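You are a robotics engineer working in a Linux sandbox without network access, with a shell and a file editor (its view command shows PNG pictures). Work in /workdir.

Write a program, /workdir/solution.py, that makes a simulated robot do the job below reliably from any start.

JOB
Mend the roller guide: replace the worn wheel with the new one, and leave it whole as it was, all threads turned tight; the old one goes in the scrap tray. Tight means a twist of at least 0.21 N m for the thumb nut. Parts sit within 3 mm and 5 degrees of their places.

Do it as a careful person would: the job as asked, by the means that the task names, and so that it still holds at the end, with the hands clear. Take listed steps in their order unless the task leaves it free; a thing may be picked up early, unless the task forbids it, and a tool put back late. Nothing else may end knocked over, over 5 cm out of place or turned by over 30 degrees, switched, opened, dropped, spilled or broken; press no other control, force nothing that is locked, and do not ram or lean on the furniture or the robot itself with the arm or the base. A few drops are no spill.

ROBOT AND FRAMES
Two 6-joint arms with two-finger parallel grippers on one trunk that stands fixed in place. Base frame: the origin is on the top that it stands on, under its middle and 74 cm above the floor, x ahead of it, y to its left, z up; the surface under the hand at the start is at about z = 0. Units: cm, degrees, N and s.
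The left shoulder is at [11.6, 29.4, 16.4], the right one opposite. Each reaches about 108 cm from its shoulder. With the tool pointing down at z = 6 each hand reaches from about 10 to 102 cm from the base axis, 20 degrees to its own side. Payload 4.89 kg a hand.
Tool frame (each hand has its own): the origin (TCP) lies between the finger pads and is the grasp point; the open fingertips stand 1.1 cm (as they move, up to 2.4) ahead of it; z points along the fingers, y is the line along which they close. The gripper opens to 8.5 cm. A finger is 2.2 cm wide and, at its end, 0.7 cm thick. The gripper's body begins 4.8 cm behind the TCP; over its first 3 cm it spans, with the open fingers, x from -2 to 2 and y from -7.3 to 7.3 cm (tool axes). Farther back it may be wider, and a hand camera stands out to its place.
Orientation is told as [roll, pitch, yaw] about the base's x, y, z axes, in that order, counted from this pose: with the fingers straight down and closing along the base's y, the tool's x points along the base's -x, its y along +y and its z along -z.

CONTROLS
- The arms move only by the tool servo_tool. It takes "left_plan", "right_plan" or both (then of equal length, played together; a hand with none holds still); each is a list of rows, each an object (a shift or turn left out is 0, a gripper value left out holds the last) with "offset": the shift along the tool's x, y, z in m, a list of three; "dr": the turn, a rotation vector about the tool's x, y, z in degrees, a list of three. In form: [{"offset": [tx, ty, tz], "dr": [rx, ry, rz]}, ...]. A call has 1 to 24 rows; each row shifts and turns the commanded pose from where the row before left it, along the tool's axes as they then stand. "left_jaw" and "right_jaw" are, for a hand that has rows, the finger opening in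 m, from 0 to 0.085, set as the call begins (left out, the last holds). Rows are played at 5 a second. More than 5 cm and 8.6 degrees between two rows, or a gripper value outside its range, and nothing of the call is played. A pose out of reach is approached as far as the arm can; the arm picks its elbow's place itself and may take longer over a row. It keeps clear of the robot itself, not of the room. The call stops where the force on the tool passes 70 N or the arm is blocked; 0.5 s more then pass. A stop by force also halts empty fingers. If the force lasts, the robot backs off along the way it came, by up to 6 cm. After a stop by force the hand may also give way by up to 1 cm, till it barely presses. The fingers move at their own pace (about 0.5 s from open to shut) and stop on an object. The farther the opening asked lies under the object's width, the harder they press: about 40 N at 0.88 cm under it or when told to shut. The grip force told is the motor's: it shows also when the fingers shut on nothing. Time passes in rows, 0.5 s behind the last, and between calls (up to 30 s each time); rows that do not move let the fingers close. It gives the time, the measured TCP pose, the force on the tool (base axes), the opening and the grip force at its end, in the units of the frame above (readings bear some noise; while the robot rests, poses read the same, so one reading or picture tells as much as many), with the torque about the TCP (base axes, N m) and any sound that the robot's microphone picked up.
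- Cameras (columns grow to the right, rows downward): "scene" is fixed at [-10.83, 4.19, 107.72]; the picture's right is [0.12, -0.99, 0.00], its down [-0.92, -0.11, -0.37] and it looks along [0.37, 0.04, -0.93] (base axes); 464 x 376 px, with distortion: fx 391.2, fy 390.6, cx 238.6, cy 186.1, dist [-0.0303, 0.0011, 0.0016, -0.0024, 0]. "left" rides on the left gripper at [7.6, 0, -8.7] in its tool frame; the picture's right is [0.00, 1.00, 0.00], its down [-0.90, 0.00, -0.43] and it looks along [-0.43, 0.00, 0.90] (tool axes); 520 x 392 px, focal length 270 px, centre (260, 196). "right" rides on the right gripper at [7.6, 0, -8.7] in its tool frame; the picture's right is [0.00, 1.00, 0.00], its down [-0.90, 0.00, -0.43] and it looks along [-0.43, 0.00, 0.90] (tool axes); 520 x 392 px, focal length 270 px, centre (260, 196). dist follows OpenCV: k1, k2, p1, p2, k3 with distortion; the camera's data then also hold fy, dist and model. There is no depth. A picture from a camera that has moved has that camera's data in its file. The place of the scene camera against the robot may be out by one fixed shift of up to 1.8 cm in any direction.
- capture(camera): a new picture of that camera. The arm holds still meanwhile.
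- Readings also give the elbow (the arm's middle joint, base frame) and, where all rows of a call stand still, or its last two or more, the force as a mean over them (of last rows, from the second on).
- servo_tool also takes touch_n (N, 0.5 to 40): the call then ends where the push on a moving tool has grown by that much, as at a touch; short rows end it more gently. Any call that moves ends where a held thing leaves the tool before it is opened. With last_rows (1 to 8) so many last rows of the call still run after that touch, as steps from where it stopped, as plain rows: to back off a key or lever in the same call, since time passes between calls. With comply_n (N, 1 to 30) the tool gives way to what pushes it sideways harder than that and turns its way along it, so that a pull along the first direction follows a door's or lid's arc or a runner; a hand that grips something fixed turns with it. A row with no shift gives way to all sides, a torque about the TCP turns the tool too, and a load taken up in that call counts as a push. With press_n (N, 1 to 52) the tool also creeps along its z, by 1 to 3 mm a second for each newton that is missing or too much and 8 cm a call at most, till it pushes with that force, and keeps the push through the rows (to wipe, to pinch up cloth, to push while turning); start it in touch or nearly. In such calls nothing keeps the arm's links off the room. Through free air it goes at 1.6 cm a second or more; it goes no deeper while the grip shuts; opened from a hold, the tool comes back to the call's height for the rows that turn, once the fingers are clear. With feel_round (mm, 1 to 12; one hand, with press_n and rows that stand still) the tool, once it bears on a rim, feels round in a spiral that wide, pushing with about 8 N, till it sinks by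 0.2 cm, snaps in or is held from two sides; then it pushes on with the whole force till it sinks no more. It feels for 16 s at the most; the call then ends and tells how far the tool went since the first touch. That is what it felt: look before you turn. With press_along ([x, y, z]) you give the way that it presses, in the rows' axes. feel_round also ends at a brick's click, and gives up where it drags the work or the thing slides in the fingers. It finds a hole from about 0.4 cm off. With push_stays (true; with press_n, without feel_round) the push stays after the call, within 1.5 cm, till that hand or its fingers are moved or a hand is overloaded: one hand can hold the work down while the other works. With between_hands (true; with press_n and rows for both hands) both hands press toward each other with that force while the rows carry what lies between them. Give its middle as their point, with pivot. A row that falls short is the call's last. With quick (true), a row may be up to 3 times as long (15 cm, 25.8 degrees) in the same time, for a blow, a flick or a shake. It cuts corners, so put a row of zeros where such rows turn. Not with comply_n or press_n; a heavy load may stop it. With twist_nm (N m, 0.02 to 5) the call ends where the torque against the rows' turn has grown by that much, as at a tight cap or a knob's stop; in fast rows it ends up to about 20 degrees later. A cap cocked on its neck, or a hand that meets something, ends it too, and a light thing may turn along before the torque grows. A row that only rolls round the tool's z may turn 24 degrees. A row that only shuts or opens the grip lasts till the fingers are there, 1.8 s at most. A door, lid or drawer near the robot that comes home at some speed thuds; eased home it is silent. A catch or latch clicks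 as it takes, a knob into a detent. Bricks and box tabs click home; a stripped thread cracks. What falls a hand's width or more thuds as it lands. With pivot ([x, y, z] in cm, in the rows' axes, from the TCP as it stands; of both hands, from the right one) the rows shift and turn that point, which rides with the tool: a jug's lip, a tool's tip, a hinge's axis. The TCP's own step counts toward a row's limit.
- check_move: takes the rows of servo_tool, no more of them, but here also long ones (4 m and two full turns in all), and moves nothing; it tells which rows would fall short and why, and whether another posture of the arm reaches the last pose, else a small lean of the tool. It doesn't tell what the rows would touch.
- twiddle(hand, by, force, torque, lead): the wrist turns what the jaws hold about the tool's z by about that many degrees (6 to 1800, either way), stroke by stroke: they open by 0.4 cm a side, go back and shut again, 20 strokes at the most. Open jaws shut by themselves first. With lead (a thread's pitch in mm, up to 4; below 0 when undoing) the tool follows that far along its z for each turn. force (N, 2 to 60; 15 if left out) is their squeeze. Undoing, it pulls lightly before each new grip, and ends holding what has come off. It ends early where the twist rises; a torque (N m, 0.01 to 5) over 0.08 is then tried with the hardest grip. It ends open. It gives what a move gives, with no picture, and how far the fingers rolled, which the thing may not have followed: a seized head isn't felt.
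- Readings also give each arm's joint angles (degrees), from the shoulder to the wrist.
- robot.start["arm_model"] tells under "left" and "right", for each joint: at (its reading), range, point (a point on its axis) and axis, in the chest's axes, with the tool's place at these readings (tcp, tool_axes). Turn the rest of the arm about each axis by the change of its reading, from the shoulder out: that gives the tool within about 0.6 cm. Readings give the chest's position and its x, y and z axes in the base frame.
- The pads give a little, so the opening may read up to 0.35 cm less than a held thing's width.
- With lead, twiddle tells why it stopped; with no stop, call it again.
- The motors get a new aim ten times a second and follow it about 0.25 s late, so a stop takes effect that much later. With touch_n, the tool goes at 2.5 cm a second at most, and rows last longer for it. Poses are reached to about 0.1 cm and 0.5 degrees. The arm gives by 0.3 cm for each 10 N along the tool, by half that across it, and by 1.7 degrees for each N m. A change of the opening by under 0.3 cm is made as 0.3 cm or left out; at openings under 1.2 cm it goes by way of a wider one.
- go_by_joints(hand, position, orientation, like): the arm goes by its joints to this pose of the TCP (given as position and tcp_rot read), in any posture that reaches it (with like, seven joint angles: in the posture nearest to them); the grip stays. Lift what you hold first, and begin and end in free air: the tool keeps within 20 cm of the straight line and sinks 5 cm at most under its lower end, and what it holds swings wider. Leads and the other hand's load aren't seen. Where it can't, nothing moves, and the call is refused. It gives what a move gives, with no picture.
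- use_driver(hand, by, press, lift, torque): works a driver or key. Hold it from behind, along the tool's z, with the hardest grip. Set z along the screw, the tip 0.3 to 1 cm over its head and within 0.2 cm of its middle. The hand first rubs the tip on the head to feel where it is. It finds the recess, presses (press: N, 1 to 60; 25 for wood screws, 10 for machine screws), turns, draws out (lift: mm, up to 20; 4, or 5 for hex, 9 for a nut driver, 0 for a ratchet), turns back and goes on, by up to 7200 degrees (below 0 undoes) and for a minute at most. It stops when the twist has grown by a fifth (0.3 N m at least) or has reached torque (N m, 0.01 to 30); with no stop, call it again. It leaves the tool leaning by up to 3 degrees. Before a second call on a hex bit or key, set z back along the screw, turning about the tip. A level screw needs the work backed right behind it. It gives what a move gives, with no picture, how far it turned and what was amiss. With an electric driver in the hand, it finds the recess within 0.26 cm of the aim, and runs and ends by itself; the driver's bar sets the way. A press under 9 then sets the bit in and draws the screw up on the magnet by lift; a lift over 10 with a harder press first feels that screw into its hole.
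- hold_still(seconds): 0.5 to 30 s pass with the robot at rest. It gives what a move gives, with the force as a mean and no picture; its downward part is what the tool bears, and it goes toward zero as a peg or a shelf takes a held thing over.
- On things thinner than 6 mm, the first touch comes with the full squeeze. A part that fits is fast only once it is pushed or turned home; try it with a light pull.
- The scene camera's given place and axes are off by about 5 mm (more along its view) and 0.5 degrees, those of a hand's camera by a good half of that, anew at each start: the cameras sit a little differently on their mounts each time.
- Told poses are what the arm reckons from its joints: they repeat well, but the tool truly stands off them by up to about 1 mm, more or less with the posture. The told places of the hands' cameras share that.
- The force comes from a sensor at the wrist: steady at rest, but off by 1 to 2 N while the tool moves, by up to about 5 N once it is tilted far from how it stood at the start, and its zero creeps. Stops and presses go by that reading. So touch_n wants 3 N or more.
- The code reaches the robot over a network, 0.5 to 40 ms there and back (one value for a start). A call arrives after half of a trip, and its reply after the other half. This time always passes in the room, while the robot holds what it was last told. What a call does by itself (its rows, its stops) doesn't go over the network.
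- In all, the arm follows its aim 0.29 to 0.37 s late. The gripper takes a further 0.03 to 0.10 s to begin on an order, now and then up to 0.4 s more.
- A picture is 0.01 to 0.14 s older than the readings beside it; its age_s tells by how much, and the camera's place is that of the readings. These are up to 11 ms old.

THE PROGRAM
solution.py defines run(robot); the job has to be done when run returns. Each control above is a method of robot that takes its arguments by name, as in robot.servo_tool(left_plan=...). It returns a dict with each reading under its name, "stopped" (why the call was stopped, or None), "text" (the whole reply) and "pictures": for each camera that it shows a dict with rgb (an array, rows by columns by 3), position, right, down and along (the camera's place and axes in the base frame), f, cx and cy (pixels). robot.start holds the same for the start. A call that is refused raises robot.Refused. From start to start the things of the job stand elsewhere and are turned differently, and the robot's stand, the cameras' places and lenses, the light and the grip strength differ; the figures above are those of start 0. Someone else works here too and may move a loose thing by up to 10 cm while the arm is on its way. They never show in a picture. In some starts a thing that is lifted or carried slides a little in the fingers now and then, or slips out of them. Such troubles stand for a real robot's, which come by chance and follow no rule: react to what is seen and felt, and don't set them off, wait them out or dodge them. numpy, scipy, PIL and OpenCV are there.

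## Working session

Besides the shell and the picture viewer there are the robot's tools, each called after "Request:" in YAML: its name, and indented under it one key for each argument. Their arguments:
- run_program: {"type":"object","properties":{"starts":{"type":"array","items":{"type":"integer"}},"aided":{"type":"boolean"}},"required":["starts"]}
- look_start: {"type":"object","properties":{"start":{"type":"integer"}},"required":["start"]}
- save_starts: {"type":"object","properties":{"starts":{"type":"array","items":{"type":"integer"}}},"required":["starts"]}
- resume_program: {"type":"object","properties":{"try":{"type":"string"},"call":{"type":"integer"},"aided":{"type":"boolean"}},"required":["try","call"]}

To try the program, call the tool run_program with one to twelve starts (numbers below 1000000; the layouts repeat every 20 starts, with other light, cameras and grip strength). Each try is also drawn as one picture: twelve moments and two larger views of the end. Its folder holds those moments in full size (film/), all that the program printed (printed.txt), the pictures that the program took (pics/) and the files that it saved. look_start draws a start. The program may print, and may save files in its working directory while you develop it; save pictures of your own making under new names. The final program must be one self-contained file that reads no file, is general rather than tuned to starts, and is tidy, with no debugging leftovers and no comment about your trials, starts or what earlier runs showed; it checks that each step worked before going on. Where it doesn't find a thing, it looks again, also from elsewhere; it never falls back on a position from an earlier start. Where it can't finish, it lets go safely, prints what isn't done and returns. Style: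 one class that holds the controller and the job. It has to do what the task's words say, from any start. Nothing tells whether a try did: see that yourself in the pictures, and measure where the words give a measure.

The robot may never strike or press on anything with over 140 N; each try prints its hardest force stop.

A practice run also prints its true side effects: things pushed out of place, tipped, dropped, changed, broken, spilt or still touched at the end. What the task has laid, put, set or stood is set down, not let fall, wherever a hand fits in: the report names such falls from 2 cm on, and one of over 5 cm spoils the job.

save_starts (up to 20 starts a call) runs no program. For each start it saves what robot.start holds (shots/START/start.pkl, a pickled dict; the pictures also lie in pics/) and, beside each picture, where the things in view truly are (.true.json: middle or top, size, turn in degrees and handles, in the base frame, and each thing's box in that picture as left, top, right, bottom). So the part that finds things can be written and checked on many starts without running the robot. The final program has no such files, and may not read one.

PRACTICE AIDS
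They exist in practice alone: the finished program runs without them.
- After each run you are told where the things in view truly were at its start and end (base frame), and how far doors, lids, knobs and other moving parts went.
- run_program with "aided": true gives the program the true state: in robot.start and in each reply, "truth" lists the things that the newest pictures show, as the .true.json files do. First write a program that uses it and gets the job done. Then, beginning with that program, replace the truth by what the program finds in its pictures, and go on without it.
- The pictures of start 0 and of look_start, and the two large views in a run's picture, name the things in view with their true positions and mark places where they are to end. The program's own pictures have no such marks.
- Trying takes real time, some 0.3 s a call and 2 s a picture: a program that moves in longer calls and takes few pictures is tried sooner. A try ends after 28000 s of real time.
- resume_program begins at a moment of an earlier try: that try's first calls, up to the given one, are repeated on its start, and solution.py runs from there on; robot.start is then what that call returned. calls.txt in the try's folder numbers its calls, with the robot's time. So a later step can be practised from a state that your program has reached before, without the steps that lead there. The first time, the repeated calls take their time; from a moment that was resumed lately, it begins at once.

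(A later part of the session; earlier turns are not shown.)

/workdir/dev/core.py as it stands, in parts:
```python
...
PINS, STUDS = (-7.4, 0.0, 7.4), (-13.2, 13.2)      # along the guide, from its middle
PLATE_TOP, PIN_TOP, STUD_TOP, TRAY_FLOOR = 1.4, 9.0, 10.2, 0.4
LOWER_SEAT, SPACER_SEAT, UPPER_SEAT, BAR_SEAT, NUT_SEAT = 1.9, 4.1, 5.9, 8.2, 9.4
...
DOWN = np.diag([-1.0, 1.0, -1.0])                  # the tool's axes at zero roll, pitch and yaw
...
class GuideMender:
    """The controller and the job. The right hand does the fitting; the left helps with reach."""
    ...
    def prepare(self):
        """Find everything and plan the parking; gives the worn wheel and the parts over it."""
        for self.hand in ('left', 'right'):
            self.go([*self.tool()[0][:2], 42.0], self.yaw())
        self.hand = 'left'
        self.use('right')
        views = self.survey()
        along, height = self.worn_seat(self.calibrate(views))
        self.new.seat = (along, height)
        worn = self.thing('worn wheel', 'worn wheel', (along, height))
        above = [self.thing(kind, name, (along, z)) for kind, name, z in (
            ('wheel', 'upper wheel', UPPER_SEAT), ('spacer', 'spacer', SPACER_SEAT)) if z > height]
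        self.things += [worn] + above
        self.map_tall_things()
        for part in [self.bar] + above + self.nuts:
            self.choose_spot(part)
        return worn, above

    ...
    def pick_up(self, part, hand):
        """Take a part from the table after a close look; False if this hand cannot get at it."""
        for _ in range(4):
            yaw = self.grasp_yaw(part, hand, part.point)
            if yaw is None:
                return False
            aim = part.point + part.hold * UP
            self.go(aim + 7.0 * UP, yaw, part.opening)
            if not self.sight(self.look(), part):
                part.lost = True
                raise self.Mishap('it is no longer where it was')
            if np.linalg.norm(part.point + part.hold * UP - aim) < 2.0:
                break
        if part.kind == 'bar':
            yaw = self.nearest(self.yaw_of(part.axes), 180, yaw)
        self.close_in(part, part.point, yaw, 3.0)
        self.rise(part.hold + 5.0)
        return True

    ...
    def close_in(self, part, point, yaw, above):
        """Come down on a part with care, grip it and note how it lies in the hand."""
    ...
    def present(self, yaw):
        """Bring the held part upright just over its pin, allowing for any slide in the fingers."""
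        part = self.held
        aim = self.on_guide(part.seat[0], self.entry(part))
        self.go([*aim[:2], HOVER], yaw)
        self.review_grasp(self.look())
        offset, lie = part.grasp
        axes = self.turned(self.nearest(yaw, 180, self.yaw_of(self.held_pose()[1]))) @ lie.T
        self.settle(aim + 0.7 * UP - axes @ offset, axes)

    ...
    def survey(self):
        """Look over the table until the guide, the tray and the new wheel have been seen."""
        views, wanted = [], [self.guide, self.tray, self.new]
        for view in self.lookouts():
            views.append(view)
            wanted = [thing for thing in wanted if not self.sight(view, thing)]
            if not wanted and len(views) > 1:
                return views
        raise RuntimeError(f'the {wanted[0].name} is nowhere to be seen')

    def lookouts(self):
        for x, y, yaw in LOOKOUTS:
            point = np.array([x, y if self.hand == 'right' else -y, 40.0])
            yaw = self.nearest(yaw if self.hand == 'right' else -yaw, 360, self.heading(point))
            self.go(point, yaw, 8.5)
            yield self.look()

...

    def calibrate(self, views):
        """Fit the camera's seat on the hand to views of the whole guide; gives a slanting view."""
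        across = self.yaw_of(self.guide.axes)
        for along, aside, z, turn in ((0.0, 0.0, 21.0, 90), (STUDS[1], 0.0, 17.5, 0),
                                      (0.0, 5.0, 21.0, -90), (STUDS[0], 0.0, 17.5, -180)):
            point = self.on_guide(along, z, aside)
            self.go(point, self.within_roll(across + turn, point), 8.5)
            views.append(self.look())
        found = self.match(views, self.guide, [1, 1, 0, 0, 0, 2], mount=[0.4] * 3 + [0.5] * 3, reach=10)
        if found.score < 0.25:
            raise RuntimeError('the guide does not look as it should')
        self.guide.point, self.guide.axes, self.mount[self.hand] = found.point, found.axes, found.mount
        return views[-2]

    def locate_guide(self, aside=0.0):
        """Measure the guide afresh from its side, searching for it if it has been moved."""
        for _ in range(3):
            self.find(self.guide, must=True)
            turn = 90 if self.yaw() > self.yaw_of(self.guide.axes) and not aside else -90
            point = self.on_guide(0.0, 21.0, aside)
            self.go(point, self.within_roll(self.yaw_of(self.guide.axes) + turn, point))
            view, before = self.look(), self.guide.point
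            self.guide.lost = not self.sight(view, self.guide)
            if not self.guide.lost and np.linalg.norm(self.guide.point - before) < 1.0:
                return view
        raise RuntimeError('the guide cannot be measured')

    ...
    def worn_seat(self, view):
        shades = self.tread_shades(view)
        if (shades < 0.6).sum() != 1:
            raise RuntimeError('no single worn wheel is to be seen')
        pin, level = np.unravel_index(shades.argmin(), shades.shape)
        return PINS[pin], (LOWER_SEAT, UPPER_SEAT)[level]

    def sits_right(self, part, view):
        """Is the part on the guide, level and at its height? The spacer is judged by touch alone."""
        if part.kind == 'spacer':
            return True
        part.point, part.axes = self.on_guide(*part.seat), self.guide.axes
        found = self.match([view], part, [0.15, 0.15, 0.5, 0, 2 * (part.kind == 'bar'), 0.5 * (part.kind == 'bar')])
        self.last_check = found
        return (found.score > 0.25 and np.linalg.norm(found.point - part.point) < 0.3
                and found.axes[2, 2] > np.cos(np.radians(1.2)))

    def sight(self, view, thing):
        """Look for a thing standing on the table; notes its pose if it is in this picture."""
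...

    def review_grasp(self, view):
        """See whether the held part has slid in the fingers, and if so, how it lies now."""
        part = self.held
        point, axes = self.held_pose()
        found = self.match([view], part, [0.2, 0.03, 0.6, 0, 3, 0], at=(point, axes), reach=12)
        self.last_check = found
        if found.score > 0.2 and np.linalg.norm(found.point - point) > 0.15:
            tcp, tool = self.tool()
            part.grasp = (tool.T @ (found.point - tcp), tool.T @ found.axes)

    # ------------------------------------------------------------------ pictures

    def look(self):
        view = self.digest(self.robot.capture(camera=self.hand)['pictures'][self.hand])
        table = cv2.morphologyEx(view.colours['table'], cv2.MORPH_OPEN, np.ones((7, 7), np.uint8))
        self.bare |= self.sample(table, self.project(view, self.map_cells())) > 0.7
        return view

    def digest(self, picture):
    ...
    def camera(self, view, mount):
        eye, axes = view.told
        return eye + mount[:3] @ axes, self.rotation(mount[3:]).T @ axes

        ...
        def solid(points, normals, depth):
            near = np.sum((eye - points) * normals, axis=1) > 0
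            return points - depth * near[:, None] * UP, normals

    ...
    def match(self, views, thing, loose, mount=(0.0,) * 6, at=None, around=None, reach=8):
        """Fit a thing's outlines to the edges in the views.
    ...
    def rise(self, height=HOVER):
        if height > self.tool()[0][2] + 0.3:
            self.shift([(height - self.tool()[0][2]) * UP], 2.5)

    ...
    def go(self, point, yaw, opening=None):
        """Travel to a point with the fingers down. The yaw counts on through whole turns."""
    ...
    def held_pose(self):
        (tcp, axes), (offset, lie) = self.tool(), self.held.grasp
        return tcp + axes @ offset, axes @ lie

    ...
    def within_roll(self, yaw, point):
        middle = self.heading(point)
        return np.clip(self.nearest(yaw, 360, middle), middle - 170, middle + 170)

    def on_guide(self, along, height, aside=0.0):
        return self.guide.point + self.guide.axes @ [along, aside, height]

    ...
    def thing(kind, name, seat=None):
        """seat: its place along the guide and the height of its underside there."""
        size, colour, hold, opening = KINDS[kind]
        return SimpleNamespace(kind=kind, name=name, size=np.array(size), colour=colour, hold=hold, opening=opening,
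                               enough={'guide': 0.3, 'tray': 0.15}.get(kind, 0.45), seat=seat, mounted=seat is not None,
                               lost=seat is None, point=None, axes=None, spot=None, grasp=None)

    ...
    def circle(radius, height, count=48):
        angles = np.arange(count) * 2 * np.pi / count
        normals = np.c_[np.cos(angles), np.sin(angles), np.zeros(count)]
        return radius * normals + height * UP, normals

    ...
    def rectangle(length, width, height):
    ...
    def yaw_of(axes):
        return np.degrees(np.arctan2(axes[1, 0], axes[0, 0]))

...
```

```bash
cd /workdir; sed -n 720,1200p dev/core.py
```

```text
    def outlines(self, thing, eye, around):
        """A thing's edges seen from eye, in its own axes: points, normals, colours within and without."""
        def solid(points, normals, depth):
            near = np.sum((eye - points) * normals, axis=1) > 0
            return points - depth * near[:, None] * UP, normals

        def knob(shift):
            points, normals = self.circle(1.51, 2.4)
            return (*solid(points + shift, normals, 1.3), 'blue', around or 'not blue')

        if thing.kind == 'guide':
            lines = [(*self.rectangle(30.96, 6.36, PLATE_TOP), 'pale', 'table')]
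            if not self.mount[self.hand].any():
                around = None
                lines += [(*self.rectangle(30.15, 2.85, BAR_SEAT + 1.2), 'pale', 'not pale')]
                lines += [knob([along, 0.0, NUT_SEAT]) for along in STUDS]
            return lines
        if thing.kind == 'tray':
            return [(*solid(*self.rectangle(*thing.size), thing.size[2]), 'red', 'not red')]
        if thing.kind == 'nut':
            return [knob(0.0)]
        if thing.kind == 'bar':
            rim, normals = self.circle(0.55, 1.2, 12)
            holes = np.vstack([rim + [along, 0.0, 0.0] for along in PINS])
            return [(*self.rectangle(30.1, 2.85, 1.2), 'pale', around or 'not pale'),
                    (holes, -np.tile(normals, (3, 1)), 'pale', 'anything')]
        colour = thing.colour
        lines = [(*solid(*self.circle(thing.size[0] / 2, thing.size[2]), thing.size[2]),
                  colour, around or 'not ' + colour)]
        if thing.kind == 'wheel':
            lines.append((*self.circle(1.45, thing.size[2]), 'not orange', 'orange'))
        return lines

    def edges(self, view, mount, points, across, inner, outer, reach):
        """Search across an outline for the step from one colour to the other, to a part of a pixel."""
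        pixels = self.project(view, points, mount)
        along = self.project(view, points + 0.01 * across, mount) - pixels
        normals = along[:, ::-1] * [-1, 1] / (np.linalg.norm(along, axis=1, keepdims=True) + 1e-9)
        steps = np.arange(-reach - 3, reach + 3.1, 0.5)
        lines = pixels[:, None] + steps[:, None] * normals[:, None]
        slope = 2 * np.linalg.norm(np.gradient(self.sample(view.rgb, lines), axis=1), axis=2)
        suits = self.sample(self.colour(view, inner), lines)[:, :-12]
        if outer != 'anything':
            suits = suits * self.sample(self.colour(view, outer), lines)[:, 12:]
        each, best = np.arange(len(points)), np.argmax(suits * np.sqrt(slope[:, 6:-6]), axis=1)
        peak = slope[each[:, None], best[:, None] + np.arange(3, 10)]
        peak = (peak - peak.min(axis=1, keepdims=True)) ** 2 + 1e-6
        distance = steps[best + 6] + peak @ np.arange(-1.5, 1.6, 0.5) / peak.sum(axis=1)
        shown = np.all((lines > 1) & (lines < np.array(view.rgb.shape[1::-1]) - 2), axis=(1, 2))
        good = shown & (suits[each, best] > 0.4) & (slope[each, best + 6] > 3)
        return (pixels + distance[:, None] * normals)[good], normals[good], points[good]

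    def match(self, views, thing, loose, mount=(0.0,) * 6, at=None, around=None, reach=8):
        """Fit a thing's outlines to the edges in the views.

        loose and mount tell how far its pose (shift and turn in its own axes) and the camera's seat
        may be expected to differ. The score is the share of the outlines that lies on edges.
        """
        point, axes = at or (thing.point, thing.axes)
        spread = np.array([*loose, *mount], float)
        free = np.diag(spread)[spread > 0]
        guess = np.zeros(len(free))

        def posed(guess):
            change = guess @ free
            return point + axes @ change[:3], axes @ self.rotation(change[3:6]), self.mount[self.hand] + change[6:]

        def misses(guess):
            origin, frame, seat = posed(guess)
            return np.concatenate([np.sum((self.project(view, origin + local @ frame.T, seat) - pixels) * normals, 1)
                                   for view, pixels, normals, local in pairs])

        for reach in (reach, reach / 2, 3, 2):
            origin, frame, seat = posed(guess)
            pairs, total = [], 0
            for view in views:
                for local, normals, inner, outer in self.outlines(thing, (view.eye - origin) @ frame, around):
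                    pixels, across, points = self.edges(view, seat, origin + local @ frame.T,
                                                        np.cross(UP, normals) @ frame.T, inner, outer, reach)
                    pairs.append((view, pixels, across, (points - origin) @ frame))
                    total += len(local)
            miss = misses(guess)
            slopes = np.stack([misses(guess + 1e-3 * unit) - miss for unit in np.eye(len(free))], axis=1) / 1e-3
            step = np.zeros(len(free))
            for width in (reach, reach / 2, reach / 4, reach / 4, reach / 4):
                weighted = slopes.T / (1 + ((miss + slopes @ step) / width) ** 2)
                step = -np.linalg.solve(weighted @ slopes + np.eye(len(free)), weighted @ miss + guess)
            guess = guess + step
        origin, frame, seat = posed(guess)
        return SimpleNamespace(point=origin, axes=frame, mount=seat, score=np.sum(np.abs(misses(guess)) < 1.0) / total)

    # ------------------------------------------------------------------ moving

    def play(self, rows, jaw=None, **options):
        """Play rows with the working hand; True if a touch or twist that was asked for ended them."""
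        if jaw is not None:
            options[f'{self.hand}_jaw'] = jaw / 100
        for first in range(0, len(rows), 24):
            self.state = self.robot.servo_tool(**{f'{self.hand}_plan': rows[first:first + 24]}, **options)
            if self.held and self.width() < self.held.size[1] - 0.45:
                part, part.point = self.held, self.tool()[0] * [1, 1, 0]
                self.held, part.lost = None, not part.mounted
                raise self.Mishap('it slipped out of the fingers')
            if self.state['stopped']:
                if options.keys() & {'touch_n', 'twist_nm', 'feel_round'}:
                    return True
                raise self.Mishap(f'the arm stopped ({self.state["stopped"]})')
        return False

    def set_jaw(self, opening):
        self.play([STILL], opening)

    def row(self, offset, turn=(0.0, 0.0, 0.0)):
        return {'offset': [float(v) / 100 for v in offset], 'dr': [float(v) for v in turn]}

    def rows_through(self, poses):
        rows = []
        for (point, axes), (next_point, next_axes) in zip([self.tool()] + poses, poses):
            rows.append(self.row(axes.T @ (next_point - point),
                                 Rotation.from_matrix(axes.T @ next_axes).as_rotvec(degrees=True)))
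        return rows

    def roll(self, angle, step, pitch=0.0):
        """Rows that roll the tool, clockwise seen from above, following a thread of that pitch."""
        count = int(np.ceil(abs(angle) / step))
        return [self.row(UP * pitch * angle / count / 360, UP * angle / count) for _ in range(count)]

    def shift(self, legs, step, **options):
        """Shift the hand along straight legs, given in base axes, by rows of at most that length."""
        rows, axes = [], self.tool()[1]
        for leg, step in zip(legs, np.broadcast_to(step, len(legs))):
            count = int(np.ceil(np.linalg.norm(leg) / step))
            rows += [self.row(axes.T @ leg / count) for _ in range(count)]
        return self.play(rows, **options)

    def lower(self, height, touch, gently=()):
        """Go down to that height until a touch, slowly near the heights where one is expected."""
        top = self.tool()[0][2]
        cuts = np.unique(np.clip([height, top] + [z + d for z in gently for d in (-0.5, 0.7)], height, top))[::-1]
        steps = [0.15 if any(-0.5 < (a + b) / 2 - z < 0.7 for z in gently) else 0.5 for a, b in zip(cuts, cuts[1:])]
        return self.shift([drop * UP for drop in np.diff(cuts)], steps, touch_n=touch)

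    def rise(self, height=HOVER):
        if height > self.tool()[0][2] + 0.3:
            self.shift([(height - self.tool()[0][2]) * UP], 2.5)

    def settle(self, point, axes):
        """Go straight to a pose nearby and correct what the arm falls short of."""
        for _ in range(4):
            now, frame = self.tool()
            turn = Rotation.from_matrix(frame.T @ axes).as_rotvec(degrees=True)
            if np.linalg.norm(point - now) < 0.03 and np.linalg.norm(turn) < 0.25:
                return
            count = int(np.ceil(max(np.linalg.norm(point - now) / 2.0, np.linalg.norm(turn) / 8.0)))
            self.play(self.rows_through([(now + (point - now) * t, frame @ self.rotation(turn * t))
                                         for t in np.arange(1, count + 1) / count]) + [STILL])
        if np.linalg.norm(point - self.tool()[0]) > 0.3:
            raise self.Mishap('the hand does not get to its place')

    def route(self, point, yaw, step, turn):
        """Points and yaws of a way there: up, round the arm's base as low as is safe, and down."""
        start, first = self.tool()[0], self.yaw()
        base = self.arm(self.hand)[0]

        def polar(point, height, yaw):
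            x, y = point[:2] - base
            return np.array([np.hypot(x, y), np.arctan2(y, x), max(point[2], height), yaw])

        def leg(a, b, step, turn):
            length = np.linalg.norm((b - a)[:3] * [1.0, max(a[0], b[0]), 1.0])
            count = int(np.ceil(max(length / step, abs(b[3] - a[3]) / turn, 1e-6)))
            radius, angle, z, yaws = (a + (b - a) * np.arange(1, count + 1)[:, None] / count).T
            return np.c_[base + radius[:, None] * np.c_[np.cos(angle), np.sin(angle)], z], yaws

        shape = self.body(self.held, self.width())
        for height in (0.0, 12.0, HOVER, 24.0, TALL + 6.0):
            corners = [polar(start, 0.0, first), polar(start, height, first),
                       polar(point, height, yaw), polar(point, 0.0, yaw)]
            near, tall = self.gaps(self.placed(shape, *leg(corners[1], corners[2], 1.5, 5.0)))
            ends = self.gaps(self.placed(shape, [start, point], [first, yaw]))[1]
            if near.min() > 1.0 and tall.min() > min(1.5, ends.min() - 0.6):
                break
        return [leg(a, b, step, turn) for a, b in zip(corners, corners[1:]) if np.abs(b - a).max() > 1e-3]

    def go(self, point, yaw, opening=None):
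        """Travel to a point with the fingers down. The yaw counts on through whole turns."""
        point = np.array(point, float)
        if opening is not None and abs(opening - self.width()) < 0.3:
            opening = None
        for points, yaws in self.route(point, yaw, 4.4, 7.8):
            self.play(self.rows_through(list(zip(points, self.turned(yaws) @ DOWN))), opening)
            opening = None
        self.play([STILL], opening)
        if np.linalg.norm(self.tool()[0] - point) > 1.5:
            raise self.Mishap('the hand does not get to its place')

    def can_reach(self, point, yaw):
        legs = self.route(point + 7.0 * UP, yaw, 25.0, 60.0) + [([point], [yaw])]
        poses = [(p, self.turned(a) @ DOWN) for points, yaws in legs for p, a in zip(points, yaws)]
        return 'every row is in reach' in self.robot.check_move(**{f'{self.hand}_plan': self.rows_through(poses)})['text']

    def use(self, hand):
        """Make that hand the working one; the other swings back out of its way."""
        if hand != self.hand:
            side = 1.0 if self.hand == 'left' else -1.0
            self.go([*(self.arm(self.hand)[0] + [-15.5, 37.0 * side]), 62.0], 100.0 * side)
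            self.hand = hand

    # ------------------------------------------------------------------ readings and geometry

    def tool(self):
        angles = self.state[f'{self.hand}_tcp_rot']
        return (np.array(self.state[f'{self.hand}_position'], float),
                Rotation.from_euler('xyz', angles, degrees=True).as_matrix() @ DOWN)

    def yaw(self):
        joints = self.state[f'{self.hand}_joint angles']
        rolled = (joints[0] - joints[6]) * (1 if self.hand == 'right' else -1)
        return self.nearest(self.yaw_of(self.tool()[1] @ DOWN), 360, rolled)

    def width(self):
        return self.state[f'{self.hand}_gripper_width']

    def force(self):
        if f'{self.hand}_mean force' not in self.state:
            self.play([STILL] * 2)
        return np.array(self.state[f'{self.hand}_mean force'], float)

    def twist(self, readings):
        """The torque against tightening, as a mean of so many readings."""
        values = [self.state[f'{self.hand}_wrist_torque'][2]]
        for _ in range(readings - 1):
            self.state = self.robot.hold_still(seconds=0.5)
            values.append(self.state[f'{self.hand}_wrist_torque'][2])
        return np.mean(values)

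    def held_pose(self):
        (tcp, axes), (offset, lie) = self.tool(), self.held.grasp
        return tcp + axes @ offset, axes @ lie

    def arm(self, hand):
        """Where an arm stands, and how far its tool lies to the left of the arm's plane."""
        model = self.robot.start['arm_model'][hand]
        base = np.array(model['point'][0])
        return base[:2] + self.robot.start['chest position'][:2], (model['tcp'] - base) @ model['axis'][1]

    def in_reach(self, hand, points, margin=0.0):
        radius = np.linalg.norm(points[..., :2] - self.arm(hand)[0], axis=-1)
        return (radius > REACH[0] + margin) & (radius < REACH[1] - margin)

    def heading(self, point):
        """The yaw at which the wrist is in the middle of its roll, with the hand at that point."""
        base, aside = self.arm(self.hand)
        x, y = point[:2] - base
        return np.degrees(np.arctan2(y, x) - np.arcsin(np.clip(aside / np.hypot(x, y), -1, 1)))

    def within_roll(self, yaw, point):
        middle = self.heading(point)
        return np.clip(self.nearest(yaw, 360, middle), middle - 170, middle + 170)

    def on_guide(self, along, height, aside=0.0):
        return self.guide.point + self.guide.axes @ [along, aside, height]

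    @staticmethod
    def thing(kind, name, seat=None):
        """seat: its place along the guide and the height of its underside there."""
        size, colour, hold, opening = KINDS[kind]
        return SimpleNamespace(kind=kind, name=name, size=np.array(size), colour=colour, hold=hold, opening=opening,
                               enough={'guide': 0.3, 'tray': 0.15}.get(kind, 0.45), seat=seat, mounted=seat is not None,
                               lost=seat is None, point=None, axes=None, spot=None, grasp=None)

    @staticmethod
    def circle(radius, height, count=48):
        angles = np.arange(count) * 2 * np.pi / count
        normals = np.c_[np.cos(angles), np.sin(angles), np.zeros(count)]
        return radius * normals + height * UP, normals

    @staticmethod
    def rectangle(length, width, height):
        points, normals = [], []
        for normal, out, span in (((1, 0, 0), length, width), ((0, 1, 0), width, length),
                                  ((-1, 0, 0), length, width), ((0, -1, 0), width, length)):
            steps = np.linspace(0.4 - span / 2, span / 2 - 0.4, int(8 + 1.5 * span))[:, None]
            points.append(np.multiply(normal, out / 2) + steps * np.cross(UP, normal) + height * UP)
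            normals.append(np.tile(normal, (len(steps), 1)))
        return np.vstack(points), np.vstack(normals)

    @staticmethod
    def rotation(vector):
        return Rotation.from_rotvec(vector, degrees=True).as_matrix()

    def turned(self, yaw):
        return self.rotation(np.multiply.outer(yaw, UP))

    @staticmethod
    def yaw_of(axes):
        return np.degrees(np.arctan2(axes[1, 0], axes[0, 0]))

    @staticmethod
    def nearest(angle, period, to):
        return angle + period * np.round((to - angle) / period)


def run(robot):
    GuideMender(robot).run()
```

```bash
cd /workdir; cat dev/data.py dev/off.py dev/t5.py dev/t6.py; cat solution.py; cat dev/lib0.py; ls runs/005_start7 runs/005_start7/pics | head -100
```

```text
import json,glob,re,numpy as np
from PIL import Image
def load(png):
    d=json.load(open(png[:-4]+'.json')); d['rgb']=np.array(Image.open(png).convert('RGB'))
    for k in('position','right','down','along'): d[k]=np.array(d[k],float)
    d['name']=png; return d
def pics(run,cam='right'): return [load(p) for p in sorted(glob.glob(f'/workdir/runs/{run}/pics/*_{cam}.png'))]
S8=[0,2,3,5,6,8,9,10,12,13,16,18]
def truth8(s):
    t=open(f'/workdir/runs/008_start{s}/printed.txt').read()
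    v=[float(x) for x in re.findall(r'-?\d+\.\d+',t[t.index('TRUTH'):])]
    return v[:2],v[2:4],v[4:7]
def proj(d,P):
    q=(np.array(P,float)-d['position'])@np.array([d['right'],d['down'],d['along']]).T
    return q[...,:2]/q[...,2:]*d['f']+[d['cx'],d['cy']]
import sys,pickle,time; sys.path.insert(0,'/workdir/dev')
from data import *
from core import *
np.set_printoptions(precision=2,suppress=True,linewidth=200)
class Fake:
    Refused=KeyboardInterrupt
    def __init__(s,n=0): s.start=pickle.load(open(f'/workdir/shots/{n}/start.pkl','rb')); s.next=None
    def capture(s,camera): return {'pictures':{camera:s.next}}
def see(m,d): m.robot.next=d; return m.look()
def calib(m,V):
    f=m.match(V,m.guide,[1,1,0,0,0,2],mount=[.4]*3+[.5]*3,reach=10); m.guide.point,m.guide.axes,m.mount['right']=f.point,f.axes,f.mount; return f
from off import *
from vis import draw
m=GuideMender(Fake(7)); D={int(d['name'].split('/')[-1][:3]):d for d in pics('005_start7')}
def tool(d):
    y=d['right']; z=-0.43*d['down']+0.903*d['along']; z/=np.linalg.norm(z); x=np.cross(y,z); R=np.array([x,y,z]).T
    return d['position']-R@[7.64,0,-8.67],R
m.guide.point=np.array([31.5,5,0]); m.guide.axes=m.turned(90.)
f=calib(m,[see(m,D[i]) for i in (34,36,39,41,45,121)]); print(f.point,f.mount,f.score)
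K={k:m.thing(k,k,(0,0)) for k in ('wheel','spacer','worn wheel','nut','bar')}
ims=[]
def show(v,th,f):
    it=[(m.project(v,f.point+L[0]@f.axes.T),(255,255,0)) for L in m.outlines(th,(v.eye-f.point)@f.axes,None)]
    c=m.project(v,f.point+UP).astype(int).clip(70,[450,322]); ims.append(draw(v,it,2,(c[0]-70,c[1]-70,c[0]+70,c[1]+70)))
print('table')
for i,k,tr in ((116,'nut',(22.1,-14.9)),(186,'nut',(14.9,-13)),(208,'bar',(20.5,7.1)),(266,'bar',(20.5,7.1)),(227,'wheel',(13,15)),(245,'spacer',(14,-4)),(266,'spacer',(14,-4)),(269,'spacer',(14,-4))):
    th=K[k]; v=see(m,D[i]); th.point=np.array([tr[0]+.3,tr[1]-.3,0]); th.axes=m.turned(90.); th.mounted=False
    ok=m.sight(v,th); f=m.match([v],th,[.5,.5,0,0,0,2*(k=='bar')],around='table'); print(i,k,ok,len(m.blobs(v,th)),f.point[:2]-tr,round(f.score,2),round(m.yaw_of(f.axes),2)); show(v,th,f)
print('held')
for i,k,h in ((105,'nut',3.26),(108,'nut',3.26),(111,'nut',3.26),(178,'nut',3.26),(181,'nut',3.26),(197,'bar',2.6),(201,'bar',2.6),(204,'bar',2.6),(216,'wheel',2.87),(219,'wheel',2.87),(222,'wheel',2.87),(234,'spacer',2.92),(237,'spacer',2.92),(241,'spacer',2.92)):
    th=K[k]; v=see(m,D[i]); p,R=tool(D[i]); at=(p+R@[0,0,h],R@DOWN)
    f=m.match([v],th,[0.2,0.1,0.6,0,3,0],at=at,reach=12); f2=m.match([v],th,[0.2,0.1,0,0,0,0],at=at,reach=12)
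    print(i,k,at[1].T@(f.point-at[0]),Rotation.from_matrix(at[1].T@f.axes).as_rotvec(degrees=True)[1].round(1),round(f.score,2),'| fixed',(at[1].T@(f2.point-at[0]))[:2],round(f2.score,2)); show(v,th,f)
print('seated')
for i,k,seat in ((41,'bar',(0,8.2)),(36,'bar',(0,8.2)),(189,'bar',(0,8.2)),(41,'nut',(13.2,9.4)),(41,'nut',(-13.2,9.4)),(36,'nut',(13.2,9.4)),(266,'wheel',(7.4,5.9)),(271,'wheel',(-7.4,5.9)),(211,'wheel',(0,5.9))):
    th=K[k]; th.seat=seat; v=see(m,D[i]); m.sight(v,m.guide); ok=m.sits_right(th,v); f=m.last_check; print(i,k,ok,f.point-th.point,np.degrees(np.arccos(f.axes[2,2])).round(2),round(f.score,2))
ims+=[0*ims[0]]*2
Image.fromarray(np.vstack([np.hstack(ims[i:i+6]) for i in range(0,24,6)])).save('m.png')
from off import *
import vis
from vis import solve,drum,ring,rect
np.set_printoptions(precision=3)
def run(gam):
    out={'wheel':[],'nut':[],'plate':[],'bar':[]}
    for s in S8:
        m=GuideMender(Fake(s)); P=pics(f'008_start{s}')[1:]; g,w,t=truth8(s)
        def sv(d):
            v=see(m,d)
            if gam!=1: v.rgb=cv2.GaussianBlur(((d['rgb']/255.)**gam*400).astype(np.float32),(0,0),.7)
            return v
        m.sight(sv(P[0]),m.guide); f=calib(m,[sv(P[i]) for i in (2,3,5,7,4,6)]); V=[sv(d) for d in P]
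        def fit(V,shape,x,sig):
            x0=x.copy()
            for reach in (6,3,2):
                O=[]
                for v in V:
                    for k,(Pn,T,i,o) in enumerate(shape(v,x)):
                        px,n,pts=m.edges(v,m.mount['right'],Pn,T,i,o,reach); idx=np.array([np.flatnonzero((Pn==p).all(1))[0] for p in pts],int); O.append((v,k,px,n,idx))
                fn=lambda x: np.concatenate([((m.project(v,shape(v,x)[k][0][idx])-px)*n).sum(1) for v,k,px,n,idx in O])
                x=solve(fn,x,x0,sig,reach/4,2)
            return np.r_[x,np.median(abs(fn(x)))]
        if len(P)>8:
            sh=lambda v,x:[(*drum(v.eye,[x[0],x[1],2.2-x[3]],x[2],2.2-x[3]-x[4]),'orange','table'),(*ring([x[0],x[1],x[6]],x[5])[:2],'not orange','orange')]
            out['wheel'].append(fit(V[2:],sh,np.array([*w,2.55,.1,.1,1.45,2.2]),np.array([.5,.5,.2,.3,.3,.2,.3]))[2:])
        c=m.on_guide(-13.2,0)
        sh=lambda v,x:[(*drum(v.eye,[x[0],x[1],x[4]],x[2],x[4]-x[3]),'blue','not blue')]
        out['nut'].append(fit(V[2:8],sh,np.array([*c[:2],1.5,10.5,11.8]),np.array([.5,.5,.2,.3,.3]))[2:])
        for k,x,o in (('plate',[31,6.4,1.4],'table'),('bar',[30,2.8,9.4],'not pale')):
            def sh(v,x): Pn,T=rect(*x); return [(Pn@f.axes.T+f.point,T@f.axes.T,'pale',o)]
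            out[k].append(fit(V[2:8],sh,np.array(x,float),np.array([.3,.3,.3])))
    for k,v in out.items(): print(gam,k,np.mean(v,0),np.std(v,0))
run(1); run(2.2)
import numpy as np, time, pickle
from scipy.spatial.transform import Rotation as Rot
R0=np.diag([-1.,1,-1])
def rot(rpy): return Rot.from_euler('xyz',rpy,degrees=True).as_matrix()@R0
def yw(a): return rot([0,0,a])
Z={'offset':[0,0,0],'dr':[0,0,0]}
class J:
    def __init__(s,robot):
        s.r=robot; s.st=robot.start; s.t0=time.time()
    def pose(s,h): return np.array(s.st[h+'_position']),rot(s.st[h+'_tcp_rot'])
    def rows(s,h,p,R,step=4.,frm=None):
        p0,Ra=frm or s.pose(h); p=np.array(p,float)
        rv=Rot.from_matrix(Ra.T@R).as_rotvec(degrees=True)
        n=int(max(1,np.ceil(np.linalg.norm(p-p0)/step),np.ceil(np.linalg.norm(rv)/8)))
        out=[];Rc=Ra
        for i in range(n):
            out.append({'offset':list(Rc.T@(p-p0)/n/100),'dr':list(rv/n)})
            Rc=Rc@Rot.from_rotvec(rv/n,degrees=True).as_matrix()
        return out
    def show(s,h,tag=''):
        st=s.st
        known=('time_s','left','right','chest')
        extra=[l[:200] for l in st['text'].split('\n') if not l.startswith(known) and 'as much as was asked' not in l]
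        print(st['time_s'],tag if tag!='servo' else '',st[h+'_position'],st[h+'_tcp_rot'],'F',st.get(h+'_mean force') or st[h+'_contact_force'],'T',st[h+'_wrist_torque'],'w',st[h+'_gripper_width'],st[h+'_gripper_force'],'STOP' if st['stopped'] else '',extra or '',flush=True)
    def servo(s,h,rows,jaw=None,**k):
        if jaw is not None: k[h+'_jaw']=jaw/100
        while rows:
            s.st=s.r.servo_tool(**{h+'_plan':rows[:24]},**k); rows=rows[24:]
        s.show(h,'servo')
    def move(s,h,p,R,step=4.,still=0,**k):
        s.servo(h,s.rows(h,p,R,step)+[Z]*still,**k)
    def grip(s,h,w): s.servo(h,[Z]*3,jaw=w)
    def hold(s,h,t=0.5):
        s.st=s.r.hold_still(seconds=t); s.show(h,'hold')
    def tw(s,h,**k):
        s.st=s.r.twiddle(hand=h,**k); s.show(h,'twiddle %s'%k)
    def cap(s,c,names=()):
        r=s.r.capture(camera=c)
        for t in r.get('truth',[]):
            if t['name'] in names: print('   ',t['name'],t.get('centre'),t['yaw'],t.get('tilt'))
        return r
    # polar travel
    def uyaw(s,h):
        q=s.st[h+'_joint angles']; g=(q[0]-q[6]) if h=='right' else (q[6]-q[0])
        R=s.pose(h)[1]@R0; y=np.degrees(np.arctan2(R[1,0],R[0,0]))
        return y+360*round((g-y)/360)
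    def path(s,h,p,yaw,frm=None,step=4.5,astep=8.):
        b=np.array([6,42. if h=='left' else -42.])
        p0,y0=frm or (s.pose(h)[0],s.uyaw(h))
        def pol(p,y): d=np.array(p[:2])-b; return np.array([np.hypot(*d),np.arctan2(d[1],d[0]),p[2],y])
        a,c=pol(p0,y0),pol(p,yaw)
        L=np.linalg.norm([c[0]-a[0],(c[1]-a[1])*max(a[0],c[0]),c[2]-a[2]])
        n=int(max(1,np.ceil(L/step),np.ceil(abs(c[3]-a[3])/astep)))
        out=[]
        for t in np.linspace(0,1,n+1)[1:]:
            v=a+(c-a)*t; out.append((np.array([b[0]+v[0]*np.cos(v[1]),b[1]+v[0]*np.sin(v[1]),v[2]]),yw(v[3])))
        return out
    def torows(s,h,poses):
        p0,Ra=s.pose(h); rows=[]
        for p,R in poses:
            rows.append({'offset':list(Ra.T@(p-p0)/100),'dr':list(Rot.from_matrix(Ra.T@R).as_rotvec(degrees=True))}); p0,Ra=p,R
        return rows
    def go(s,h,p,yaw,still=0,**k): s.servo(h,s.torows(h,s.path(h,p,yaw))+[Z]*still,**k)
    def chk(s,h,pts):
        frm=None; poses=[]
        for p,y in pts:
            poses+=s.path(h,p,y,frm,step=25,astep=60); frm=(np.array(p,float),y)
        try: return s.r.check_move(**{h+'_plan':s.torows(h,poses)})['text'].replace('\n',' | ')+' (%d)'%len(poses)
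        except s.r.Refused as e: return 'REF '+str(e)
    def rest(s,h):
        sg=1 if h=='left' else -1
        ph=np.radians(132); r=38
        p=[6+r*np.cos(ph)+13.3*np.sin(ph), sg*(42+r*np.sin(ph)-13.3*np.cos(ph)),62]
        s.go(h,p,sg*100)
    def dz(s,h,d,n=1,still=0,**k):
        s.servo(h,[{'offset':[0,0,-d/n/100]}]*n+[Z]*still,**k)
    def roll(s,h,a,pitch=0,extra=0,still=0,step=23.9,**k):
        n=int(np.ceil(abs(a)/step))
        s.servo(h,[{'offset':[0,0,(pitch*a/360+extra)/n/100],'dr':[0,0,a/n]}]*n+[Z]*still,**k)
def run(robot):
    j=J(robot); j.show=lambda *a,**k:None
    for h in ('left','right'):
        p=j.pose(h)[0]; j.go(h,[p[0],p[1],42],0)
    j.rest('left')
    h='right'; T={}
    def cap():
        r=robot.capture(camera=h)
        for t in r['truth']: T['new wheel' if t['name']=='wheel' and t['centre'][2]<1.5 else t['name']]=t
    for p,y in (((33,5,42),0),((28,5,40),180)):
        j.go(h,p,y,still=1); cap()
    gx,gy=T['guide base']['centre'][:2]
    j.go(h,[gx,gy,34],180)
    for y in (180,90,0,-90):
        j.go(h,[gx,gy,21],y,still=1); cap()
    j.go(h,[gx,gy-13.2,17],-90,still=1,jaw=4.6); cap()
    j.go(h,[gx,gy+13.2,17],90,still=1); cap()
    j.go(h,[gx,gy,34],90,jaw=7)
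    w=T['new wheel']['centre']; print('TRUTH',T['guide base']['centre'][:2],w[:2],T['scrap']['top'][:2],T['scrap']['yaw'])
    if w[0]<34:
        j.go(h,[w[0],w[1],34],90); j.go(h,[w[0],w[1],17],90,still=1); cap()
import numpy as np, time, pickle
from scipy.spatial.transform import Rotation as Rot
R0=np.diag([-1.,1,-1])
def rot(rpy): return Rot.from_euler('xyz',rpy,degrees=True).as_matrix()@R0
def yw(a): return rot([0,0,a])
Z={'offset':[0,0,0],'dr':[0,0,0]}
class J:
    def __init__(s,robot):
        s.r=robot; s.st=robot.start; s.t0=time.time()
    def pose(s,h): return np.array(s.st[h+'_position']),rot(s.st[h+'_tcp_rot'])
    def rows(s,h,p,R,step=4.,frm=None):
        p0,Ra=frm or s.pose(h); p=np.array(p,float)
        rv=Rot.from_matrix(Ra.T@R).as_rotvec(degrees=True)
        n=int(max(1,np.ceil(np.linalg.norm(p-p0)/step),np.ceil(np.linalg.norm(rv)/8)))
        out=[];Rc=Ra
        for i in range(n):
            out.append({'offset':list(Rc.T@(p-p0)/n/100),'dr':list(rv/n)})
            Rc=Rc@Rot.from_rotvec(rv/n,degrees=True).as_matrix()
        return out
    def show(s,h,tag=''):
        st=s.st
        known=('time_s','left','right','chest')
        extra=[l[:200] for l in st['text'].split('\n') if not l.startswith(known) and 'as much as was asked' not in l]
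        print(st['time_s'],tag if tag!='servo' else '',st[h+'_position'],st[h+'_tcp_rot'],'F',st.get(h+'_mean force') or st[h+'_contact_force'],'T',st[h+'_wrist_torque'],'w',st[h+'_gripper_width'],st[h+'_gripper_force'],'STOP' if st['stopped'] else '',extra or '',flush=True)
    def servo(s,h,rows,jaw=None,**k):
        if jaw is not None: k[h+'_jaw']=jaw/100
        while rows:
            s.st=s.r.servo_tool(**{h+'_plan':rows[:24]},**k); rows=rows[24:]
        s.show(h,'servo')
    def move(s,h,p,R,step=4.,still=0,**k):
        s.servo(h,s.rows(h,p,R,step)+[Z]*still,**k)
    def grip(s,h,w): s.servo(h,[Z]*3,jaw=w)
    def hold(s,h,t=0.5):
        s.st=s.r.hold_still(seconds=t); s.show(h,'hold')
    def tw(s,h,**k):
        s.st=s.r.twiddle(hand=h,**k); s.show(h,'twiddle %s'%k)
    def cap(s,c,names=()):
        r=s.r.capture(camera=c)
        for t in r.get('truth',[]):
            if t['name'] in names: print('   ',t['name'],t.get('centre'),t['yaw'],t.get('tilt'))
        return r
    # polar travel
    def uyaw(s,h):
        q=s.st[h+'_joint angles']; g=(q[0]-q[6]) if h=='right' else (q[6]-q[0])
        R=s.pose(h)[1]@R0; y=np.degrees(np.arctan2(R[1,0],R[0,0]))
        return y+360*round((g-y)/360)
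    def path(s,h,p,yaw,frm=None,step=4.5,astep=8.):
        b=np.array([6,42. if h=='left' else -42.])
        p0,y0=frm or (s.pose(h)[0],s.uyaw(h))
        def pol(p,y): d=np.array(p[:2])-b; return np.array([np.hypot(*d),np.arctan2(d[1],d[0]),p[2],y])
        a,c=pol(p0,y0),pol(p,yaw)
        L=np.linalg.norm([c[0]-a[0],(c[1]-a[1])*max(a[0],c[0]),c[2]-a[2]])
        n=int(max(1,np.ceil(L/step),np.ceil(abs(c[3]-a[3])/astep)))
        out=[]
        for t in np.linspace(0,1,n+1)[1:]:
            v=a+(c-a)*t; out.append((np.array([b[0]+v[0]*np.cos(v[1]),b[1]+v[0]*np.sin(v[1]),v[2]]),yw(v[3])))
        return out
    def torows(s,h,poses):
        p0,Ra=s.pose(h); rows=[]
        for p,R in poses:
            rows.append({'offset':list(Ra.T@(p-p0)/100),'dr':list(Rot.from_matrix(Ra.T@R).as_rotvec(degrees=True))}); p0,Ra=p,R
        return rows
    def go(s,h,p,yaw,still=0,**k): s.servo(h,s.torows(h,s.path(h,p,yaw))+[Z]*still,**k)
    def chk(s,h,pts):
        frm=None; poses=[]
        for p,y in pts:
            poses+=s.path(h,p,y,frm,step=25,astep=60); frm=(np.array(p,float),y)
        try: return s.r.check_move(**{h+'_plan':s.torows(h,poses)})['text'].replace('\n',' | ')+' (%d)'%len(poses)
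        except s.r.Refused as e: return 'REF '+str(e)
    def rest(s,h):
        sg=1 if h=='left' else -1
        ph=np.radians(132); r=38
        p=[6+r*np.cos(ph)+13.3*np.sin(ph), sg*(42+r*np.sin(ph)-13.3*np.cos(ph)),62]
        s.go(h,p,sg*100); print(s.st[h+'_joint angles'],s.st[h+'_elbow'])
    def dz(s,h,d,n=1,still=0,**k):
        s.servo(h,[{'offset':[0,0,-d/n/100]}]*n+[Z]*still,**k)
    def roll(s,h,a,pitch=0,extra=0,still=0,step=23.9,**k):
        n=int(np.ceil(abs(a)/step))
        s.servo(h,[{'offset':[0,0,(pitch*a/360+extra)/n/100],'dr':[0,0,a/n]}]*n+[Z]*still,**k)
runs/005_start7:
calls.txt
film
film.png
pics
printed.txt
solution.py

runs/005_start7/pics:
000_left.json
000_left.png
000_right.json
000_right.png
000_scene.json
000_scene.png
034_right.json
034_right.png
036_right.json
036_right.png
039_right.json
039_right.png
041_right.json
041_right.png
045_right.json
045_right.png
047_right.json
047_right.png
078_right.json
078_right.png
087_right.json
087_right.png
096_right.json
096_right.png
105_right.json
105_right.png
108_right.json
108_right.png
111_right.json
111_right.png
116_right.json
116_right.png
121_right.json
121_right.png
123_right.json
123_right.png
151_right.json
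151_right.png
159_right.json
159_right.png
167_right.json
167_right.png
175_right.json
175_right.png
178_right.json
178_right.png
181_right.json
181_right.png
186_right.json
186_right.png
189_right.json
189_right.png
191_right.json
191_right.png
193_right.json
193_right.png
195_right.json
195_right.png
197_right.json
197_right.png
201_right.json
201_right.png
204_right.json
204_right.png
208_right.json
208_right.png
211_right.json
211_right.png
214_right.json
214_right.png
216_right.json
216_right.png
219_right.json
219_right.png
222_right.json
222_right.png
227_right.json
227_right.png
230_right.json
230_right.png
232_right.json
232_right.png
234_right.json
234_right.png
237_right.json
237_right.png
241_right.json
241_right.png
245_right.json
245_right.png
248_right.json
```

View /workdir/start0/pics/000_scene.png

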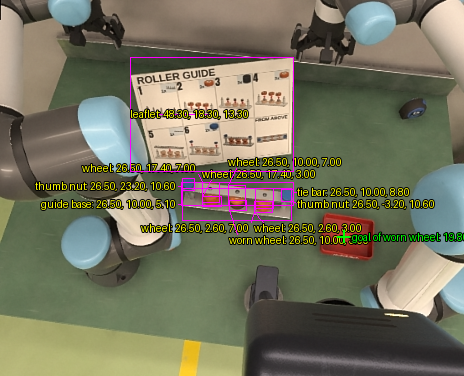

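```bash
cd /workdir/dev; cp core.py core_v0.py; python - <<'E'
import re
s=open('core.py').read()
s=s.replace("""            points, normals = self.circle(1.51, 2.4)
            return (*solid(points + shift, normals, 1.3), 'blue', around or 'not blue')""","""            points, normals = self.circle(1.545, 2.32)
            return (*solid(points + shift, normals, 1.18), 'blue', around or 'not blue')""")
s=s.replace("self.rectangle(30.96, 6.36, PLATE_TOP)","self.rectangle(31.0, 6.36, 1.35)")
s=s.replace("self.rectangle(30.15, 2.85, BAR_SEAT + 1.2)","self.rectangle(30.1, 2.85, BAR_SEAT + 1.25)")
s=s.replace("self.rectangle(30.1, 2.85, 1.2)","self.rectangle(30.1, 2.85, 1.25)")
s=s.replace("""        colour = thing.colour
        lines = [(*solid(*self.circle(thing.size[0] / 2, thing.size[2]), thing.size[2]),
                  colour, around or 'not ' + colour)]
        if thing.kind == 'wheel':
            lines.append((*self.circle(1.45, thing.size[2]), 'not orange', 'orange'))
        return lines
""","""        around = around or 'not ' + thing.colour
        if thing.kind == 'spacer':
            return [(*solid(*self.circle(1.1, 1.8), 1.8), 'black', around)]
        lines = [(*solid(*self.circle(2.555, 2.1), 1.75), thing.colour, around)]
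        if thing.kind == 'wheel':
            lines.append((*self.circle(1.5, 2.23), 'not orange', 'orange'))
        return lines
""")
s=s.replace("PLATE_TOP, PIN_TOP, STUD_TOP, TRAY_FLOOR = 1.4, 9.0, 10.2, 0.4","PIN_TOP, STUD_TOP, TRAY_FLOOR = 9.0, 10.2, 0.4")
old=s[s.index("    def calibrate(self, views):"):s.index("    def locate_guide")]
new='''    def calibrate(self):
        """Fit the camera's seat on the hand to views of the whole guide; gives a slanting view."""
        across, views = self.yaw_of(self.guide.axes), []
        for along, aside, z, turn in ((0.0, 0.0, 21.0, 90), (0.0, 0.0, 21.0, 0), (STUDS[1], 0.0, 17.5, 0),
                                      (0.0, 5.0, 21.0, -90), (0.0, 0.0, 21.0, -180), (STUDS[0], 0.0, 17.5, -180)):
            point = self.on_guide(along, z, aside)
            self.go(point, self.within_roll(across + turn, point), 8.5)
            views.append(self.look())
        found = self.match(views, self.guide, [1, 1, 0, 0, 0, 2], mount=[0.4] * 3 + [0.5] * 3, reach=10)
        if found.score < 0.25:
            raise RuntimeError('the guide does not look as it should')
        self.guide.point, self.guide.axes, self.mount[self.hand] = found.point, found.axes, found.mount
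        views[3].eye, views[3].axes = self.camera(views[3], found.mount)
        return views[3]

'''
s=s.replace(old,new)
s=s.replace("""        views = self.survey()
        along, height = self.worn_seat(self.calibrate(views))""","""        self.survey()
        along, height = self.worn_seat(self.calibrate())""")
s=s.replace("""        views, wanted = [], [self.guide, self.tray, self.new]
        for view in self.lookouts():
            views.append(view)
            wanted = [thing for thing in wanted if not self.sight(view, thing)]
            if not wanted and len(views) > 1:
                return views
""","""        wanted = [self.guide, self.tray, self.new]
        for count, view in enumerate(self.lookouts()):
            wanted = [thing for thing in wanted if not self.sight(view, thing)]
            if count and not wanted:
                return
""")
open('core.py','w').write(s)
E
python t5.py
```

```text
[31.42  4.9   0.  ] [ 0.02  0.   -0.38  0.29 -0.06 -0.19] 0.5022644927536232
table
116 nut True 1 [-0.13 -0.08] 1.0 90.0
186 nut True 2 [-0.04 -0.09] 1.0 90.0
208 bar True 1 [-0.07 -0.12] 0.74 89.84
266 bar True 0 [ 0.03 -0.14] 0.87 89.83
227 wheel True 1 [-0.06 -0.09] 0.9 90.0
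245 spacer True 1 [-0.07 -0.07] 0.96 90.0
266 spacer True 1 [-0.15 -0.07] 0.62 90.0
269 spacer True 1 [-0.1  -0.09] 0.98 90.0
held
105 nut [ 0.14  0.01 -0.33] 0.0 0.81 | fixed [-0.06  0.02] 0.44
108 nut [ 0.12  0.01 -0.29] -0.1 0.77 | fixed [-0.07  0.05] 0.5
111 nut [ 0.11  0.02 -0.27] -0.7 0.58 | fixed [-0.09  0.07] 0.42
178 nut [ 0.19  0.01 -0.31] 0.3 0.77 | fixed [-0.    0.04] 0.4
181 nut [ 0.13  0.02 -0.24] 0.1 0.56 | fixed [-0.02  0.06] 0.4
197 bar [-0.01 -0.   -0.06] -0.0 0.51 | fixed [-0.02 -0.  ] 0.5
201 bar [ 0.02  0.   -0.09] -0.1 0.51 | fixed [-0.03  0.01] 0.48
204 bar [-0.01  0.   -0.07] 0.1 0.57 | fixed [-0.02  0.  ] 0.57
216 wheel [-0.02  0.03 -0.04] -0.1 0.79 | fixed [-0.05  0.03] 0.77
219 wheel [ 0.03  0.02 -0.12] -0.0 0.83 | fixed [-0.05  0.01] 0.79
222 wheel [ 0.13  0.01 -0.24] 1.1 0.79 | fixed [-0.1  -0.01] 0.58
234 spacer [-0.46 -0.03  0.05] 0.6 0.31 | fixed [-0.44 -0.02] 0.29
237 spacer [ 0.45 -0.   -0.56] -0.8 0.83 | fixed [ 0.14 -0.01] 0.42
241 spacer [ 0.2  -0.01 -0.21] -0.3 0.65 | fixed [0.06 0.02] 0.6
seated
41 bar True [ 0.03  0.05 -0.01] 0.12 0.72
36 bar True [0.03 0.01 0.  ] 0.04 0.77
189 bar True [ 0.05  0.04 -0.01] 0.17 0.9
41 nut True [ 0.04  0.05 -0.06] 0.0 0.96
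41 nut True [-0.    0.01 -0.04] 0.0 0.98
36 nut True [0.04 0.   0.02] 0.0 0.94
266 wheel True [ 0.01  0.03 -0.05] 0.0 0.83
271 wheel True [-0.05  0.04  0.08] 0.0 0.83
211 wheel False [0.24 0.   0.14] 0.0 0.04
```

```bash
cd /workdir/dev; python - <<'E'
s=open('core.py').read()
old=s[s.index("    def review_grasp(self, view):"):s.index("    # ------------------------------------------------------------------ pictures")]
new='''    def see_in_hand(self):
        """How the held part seems to lie in the tool's axes, or None if the picture does not tell."""
        part = self.held
        found = self.match([self.look()], part, [0.2, 0.03, 0.5, 0, 3, 0], at=self.held_pose(), reach=12)
        tcp, tool = self.tool()
        return (tool.T @ (found.point - tcp), tool.T @ found.axes) if found.score > 0.3 else None

    def review_grasp(self):
        """Compare the held part with how it was first seen, and allow for a slide in the fingers."""
        part, now = self.held, self.see_in_hand()
        if now and part.seen and np.linalg.norm(now[0] - part.seen[0]) > 0.2:
            part.grasp = (part.grasp[0] + now[0] - part.seen[0], now[1] @ part.seen[1].T @ part.grasp[1])
            part.seen = now

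'''
s=s.replace(old,new)
s=s.replace("self.review_grasp(self.look())","self.review_grasp()")
s=s.replace("""        self.close_in(part, part.point, yaw, 3.0)
        self.rise(part.hold + 5.0)""","""        self.close_in(part, part.point, yaw, 3.0)
        part.seen = self.see_in_hand()
        self.rise(part.hold + 5.0)""")
s=s.replace("spot=None, grasp=None)","spot=None, grasp=None, seen=None)")
s=s.replace("        self.last_check = found\n","")
open('core.py','w').write(s)
E
cat > debug.py <<'E'


# ---- development wrapper
import traceback as _tb
_L = open('log.txt', 'w')
np.set_printoptions(precision=2, suppress=True, linewidth=200)
def _w(*a):
    _L.write(' '.join(str(x) for x in a) + '\n'); _L.flush()
class _Proxy:
    def __init__(s, r):
        s._r = r; s.start = r.start; s.Refused = r.Refused; s.n = 0; s.m = None
    def __getattr__(s, name):
        f = getattr(s._r, name)
        def g(**k):
            s.n += 1
            try:
                st = f(**k)
            except s.Refused as e:
                _w('  #', s.n, name, 'REFUSED', e); raise
            h = s.m.hand
            if name == 'check_move':
                _w('  #', s.n, 'check', st['text'][:200].replace('\n', ' | ')); return st
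            if name == 'capture':
                _w('  #', s.n, 'capture')
                for t in st.get('truth', []):
                    hd = s.m.held
                    if hd and 'centre' in t and np.linalg.norm(np.array(t['centre']) - s.m.tool()[0]) < 4.0:
                        p, R = s.m.tool()
                        _w('     TRUE held', t['name'], R.T @ (np.array(t['centre']) - p), 'tilt', t.get('tilt'), 'yaw', t['yaw'])
                s.truth = st.get('truth', [])
                return st
            o = {a: b for a, b in k.items() if not a.endswith('_plan')}
            n = len(k.get(h + '_plan', []))
            known = ('time_s', 'left', 'right', 'chest')
            extra = [l[:160] for l in st['text'].split('\n') if l and not l.startswith(known) and 'as much as was asked' not in l]
            _w('  #', s.n, st['time_s'], h[0], n, o or '', st[h + '_position'], st[h + '_tcp_rot'], 'F', st.get(h + '_mean force') or st[h + '_contact_force'],
               'T', st[h + '_wrist_torque'], 'w', st[h + '_gripper_width'], st[h + '_gripper_force'], 'STOP' if st['stopped'] else '', extra or '')
            return st
        return g
def _nm(a):
    return getattr(a, 'name', None) or ('view' if isinstance(a, SimpleNamespace) else a)
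def _wrap(name, res):
    f = getattr(GuideMender, name)
    def g(self, *a, **k):
        if not res: _w(name, *[_nm(x) for x in a], k or '')
        r = f(self, *a, **k)
        if res: _w('   >', name, *res(self, a, r))
        return r
    setattr(GuideMender, name, g)
for _n in 'set_aside scrap fit final_check back_off withdraw pick_up slide_off close_in park put_in_tray set_down present slide_on unscrew screw_on start_thread tighten locate_guide calibrate'.split():
    _wrap(_n, None)
_wrap('sight', lambda m, a, r: (a[1].name, r, a[1].point, None if a[1].axes is None else round(m.yaw_of(a[1].axes), 2)))
_wrap('match', lambda m, a, r: (a[1].name, r.point, Rotation.from_matrix(r.axes).as_euler('xyz', degrees=True), round(r.score, 2)) + ((r.mount,) if len(a[0]) > 1 else ()))
_wrap('see_in_hand', lambda m, a, r: (None if r is None else (r[0], Rotation.from_matrix(r[1] @ DOWN).as_rotvec(degrees=True)), 'grasp', m.held.grasp[0]))
_wrap('choose_spot', lambda m, a, r: (a[0].name, a[0].spot))
_wrap('tread_shades', lambda m, a, r: (r.ravel(),))
for _n in 'sits_right holds_fast spot_is_free grasp_yaw twist ease'.split():
    _wrap(_n, lambda m, a, r: (r,))
_print = print
def print(*a):
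    _w('PRINT', *a)
    if not a[0].startswith('Done'): _print(*a)
def run(robot):
    p = _Proxy(robot); p.m = m = GuideMender(p)
    try:
        m.run()
    except Exception:
        _w(_tb.format_exc()); _print(_tb.format_exc()[-700:])
E
cat > mk.sh <<'E'
#!/bin/bash
cd /workdir; cat dev/core.py dev/debug.py > solution.py; python -m py_compile solution.py && echo ok; rm -rf __pycache__
E
chmod +x mk.sh; ./mk.sh
```

```text
ok
```

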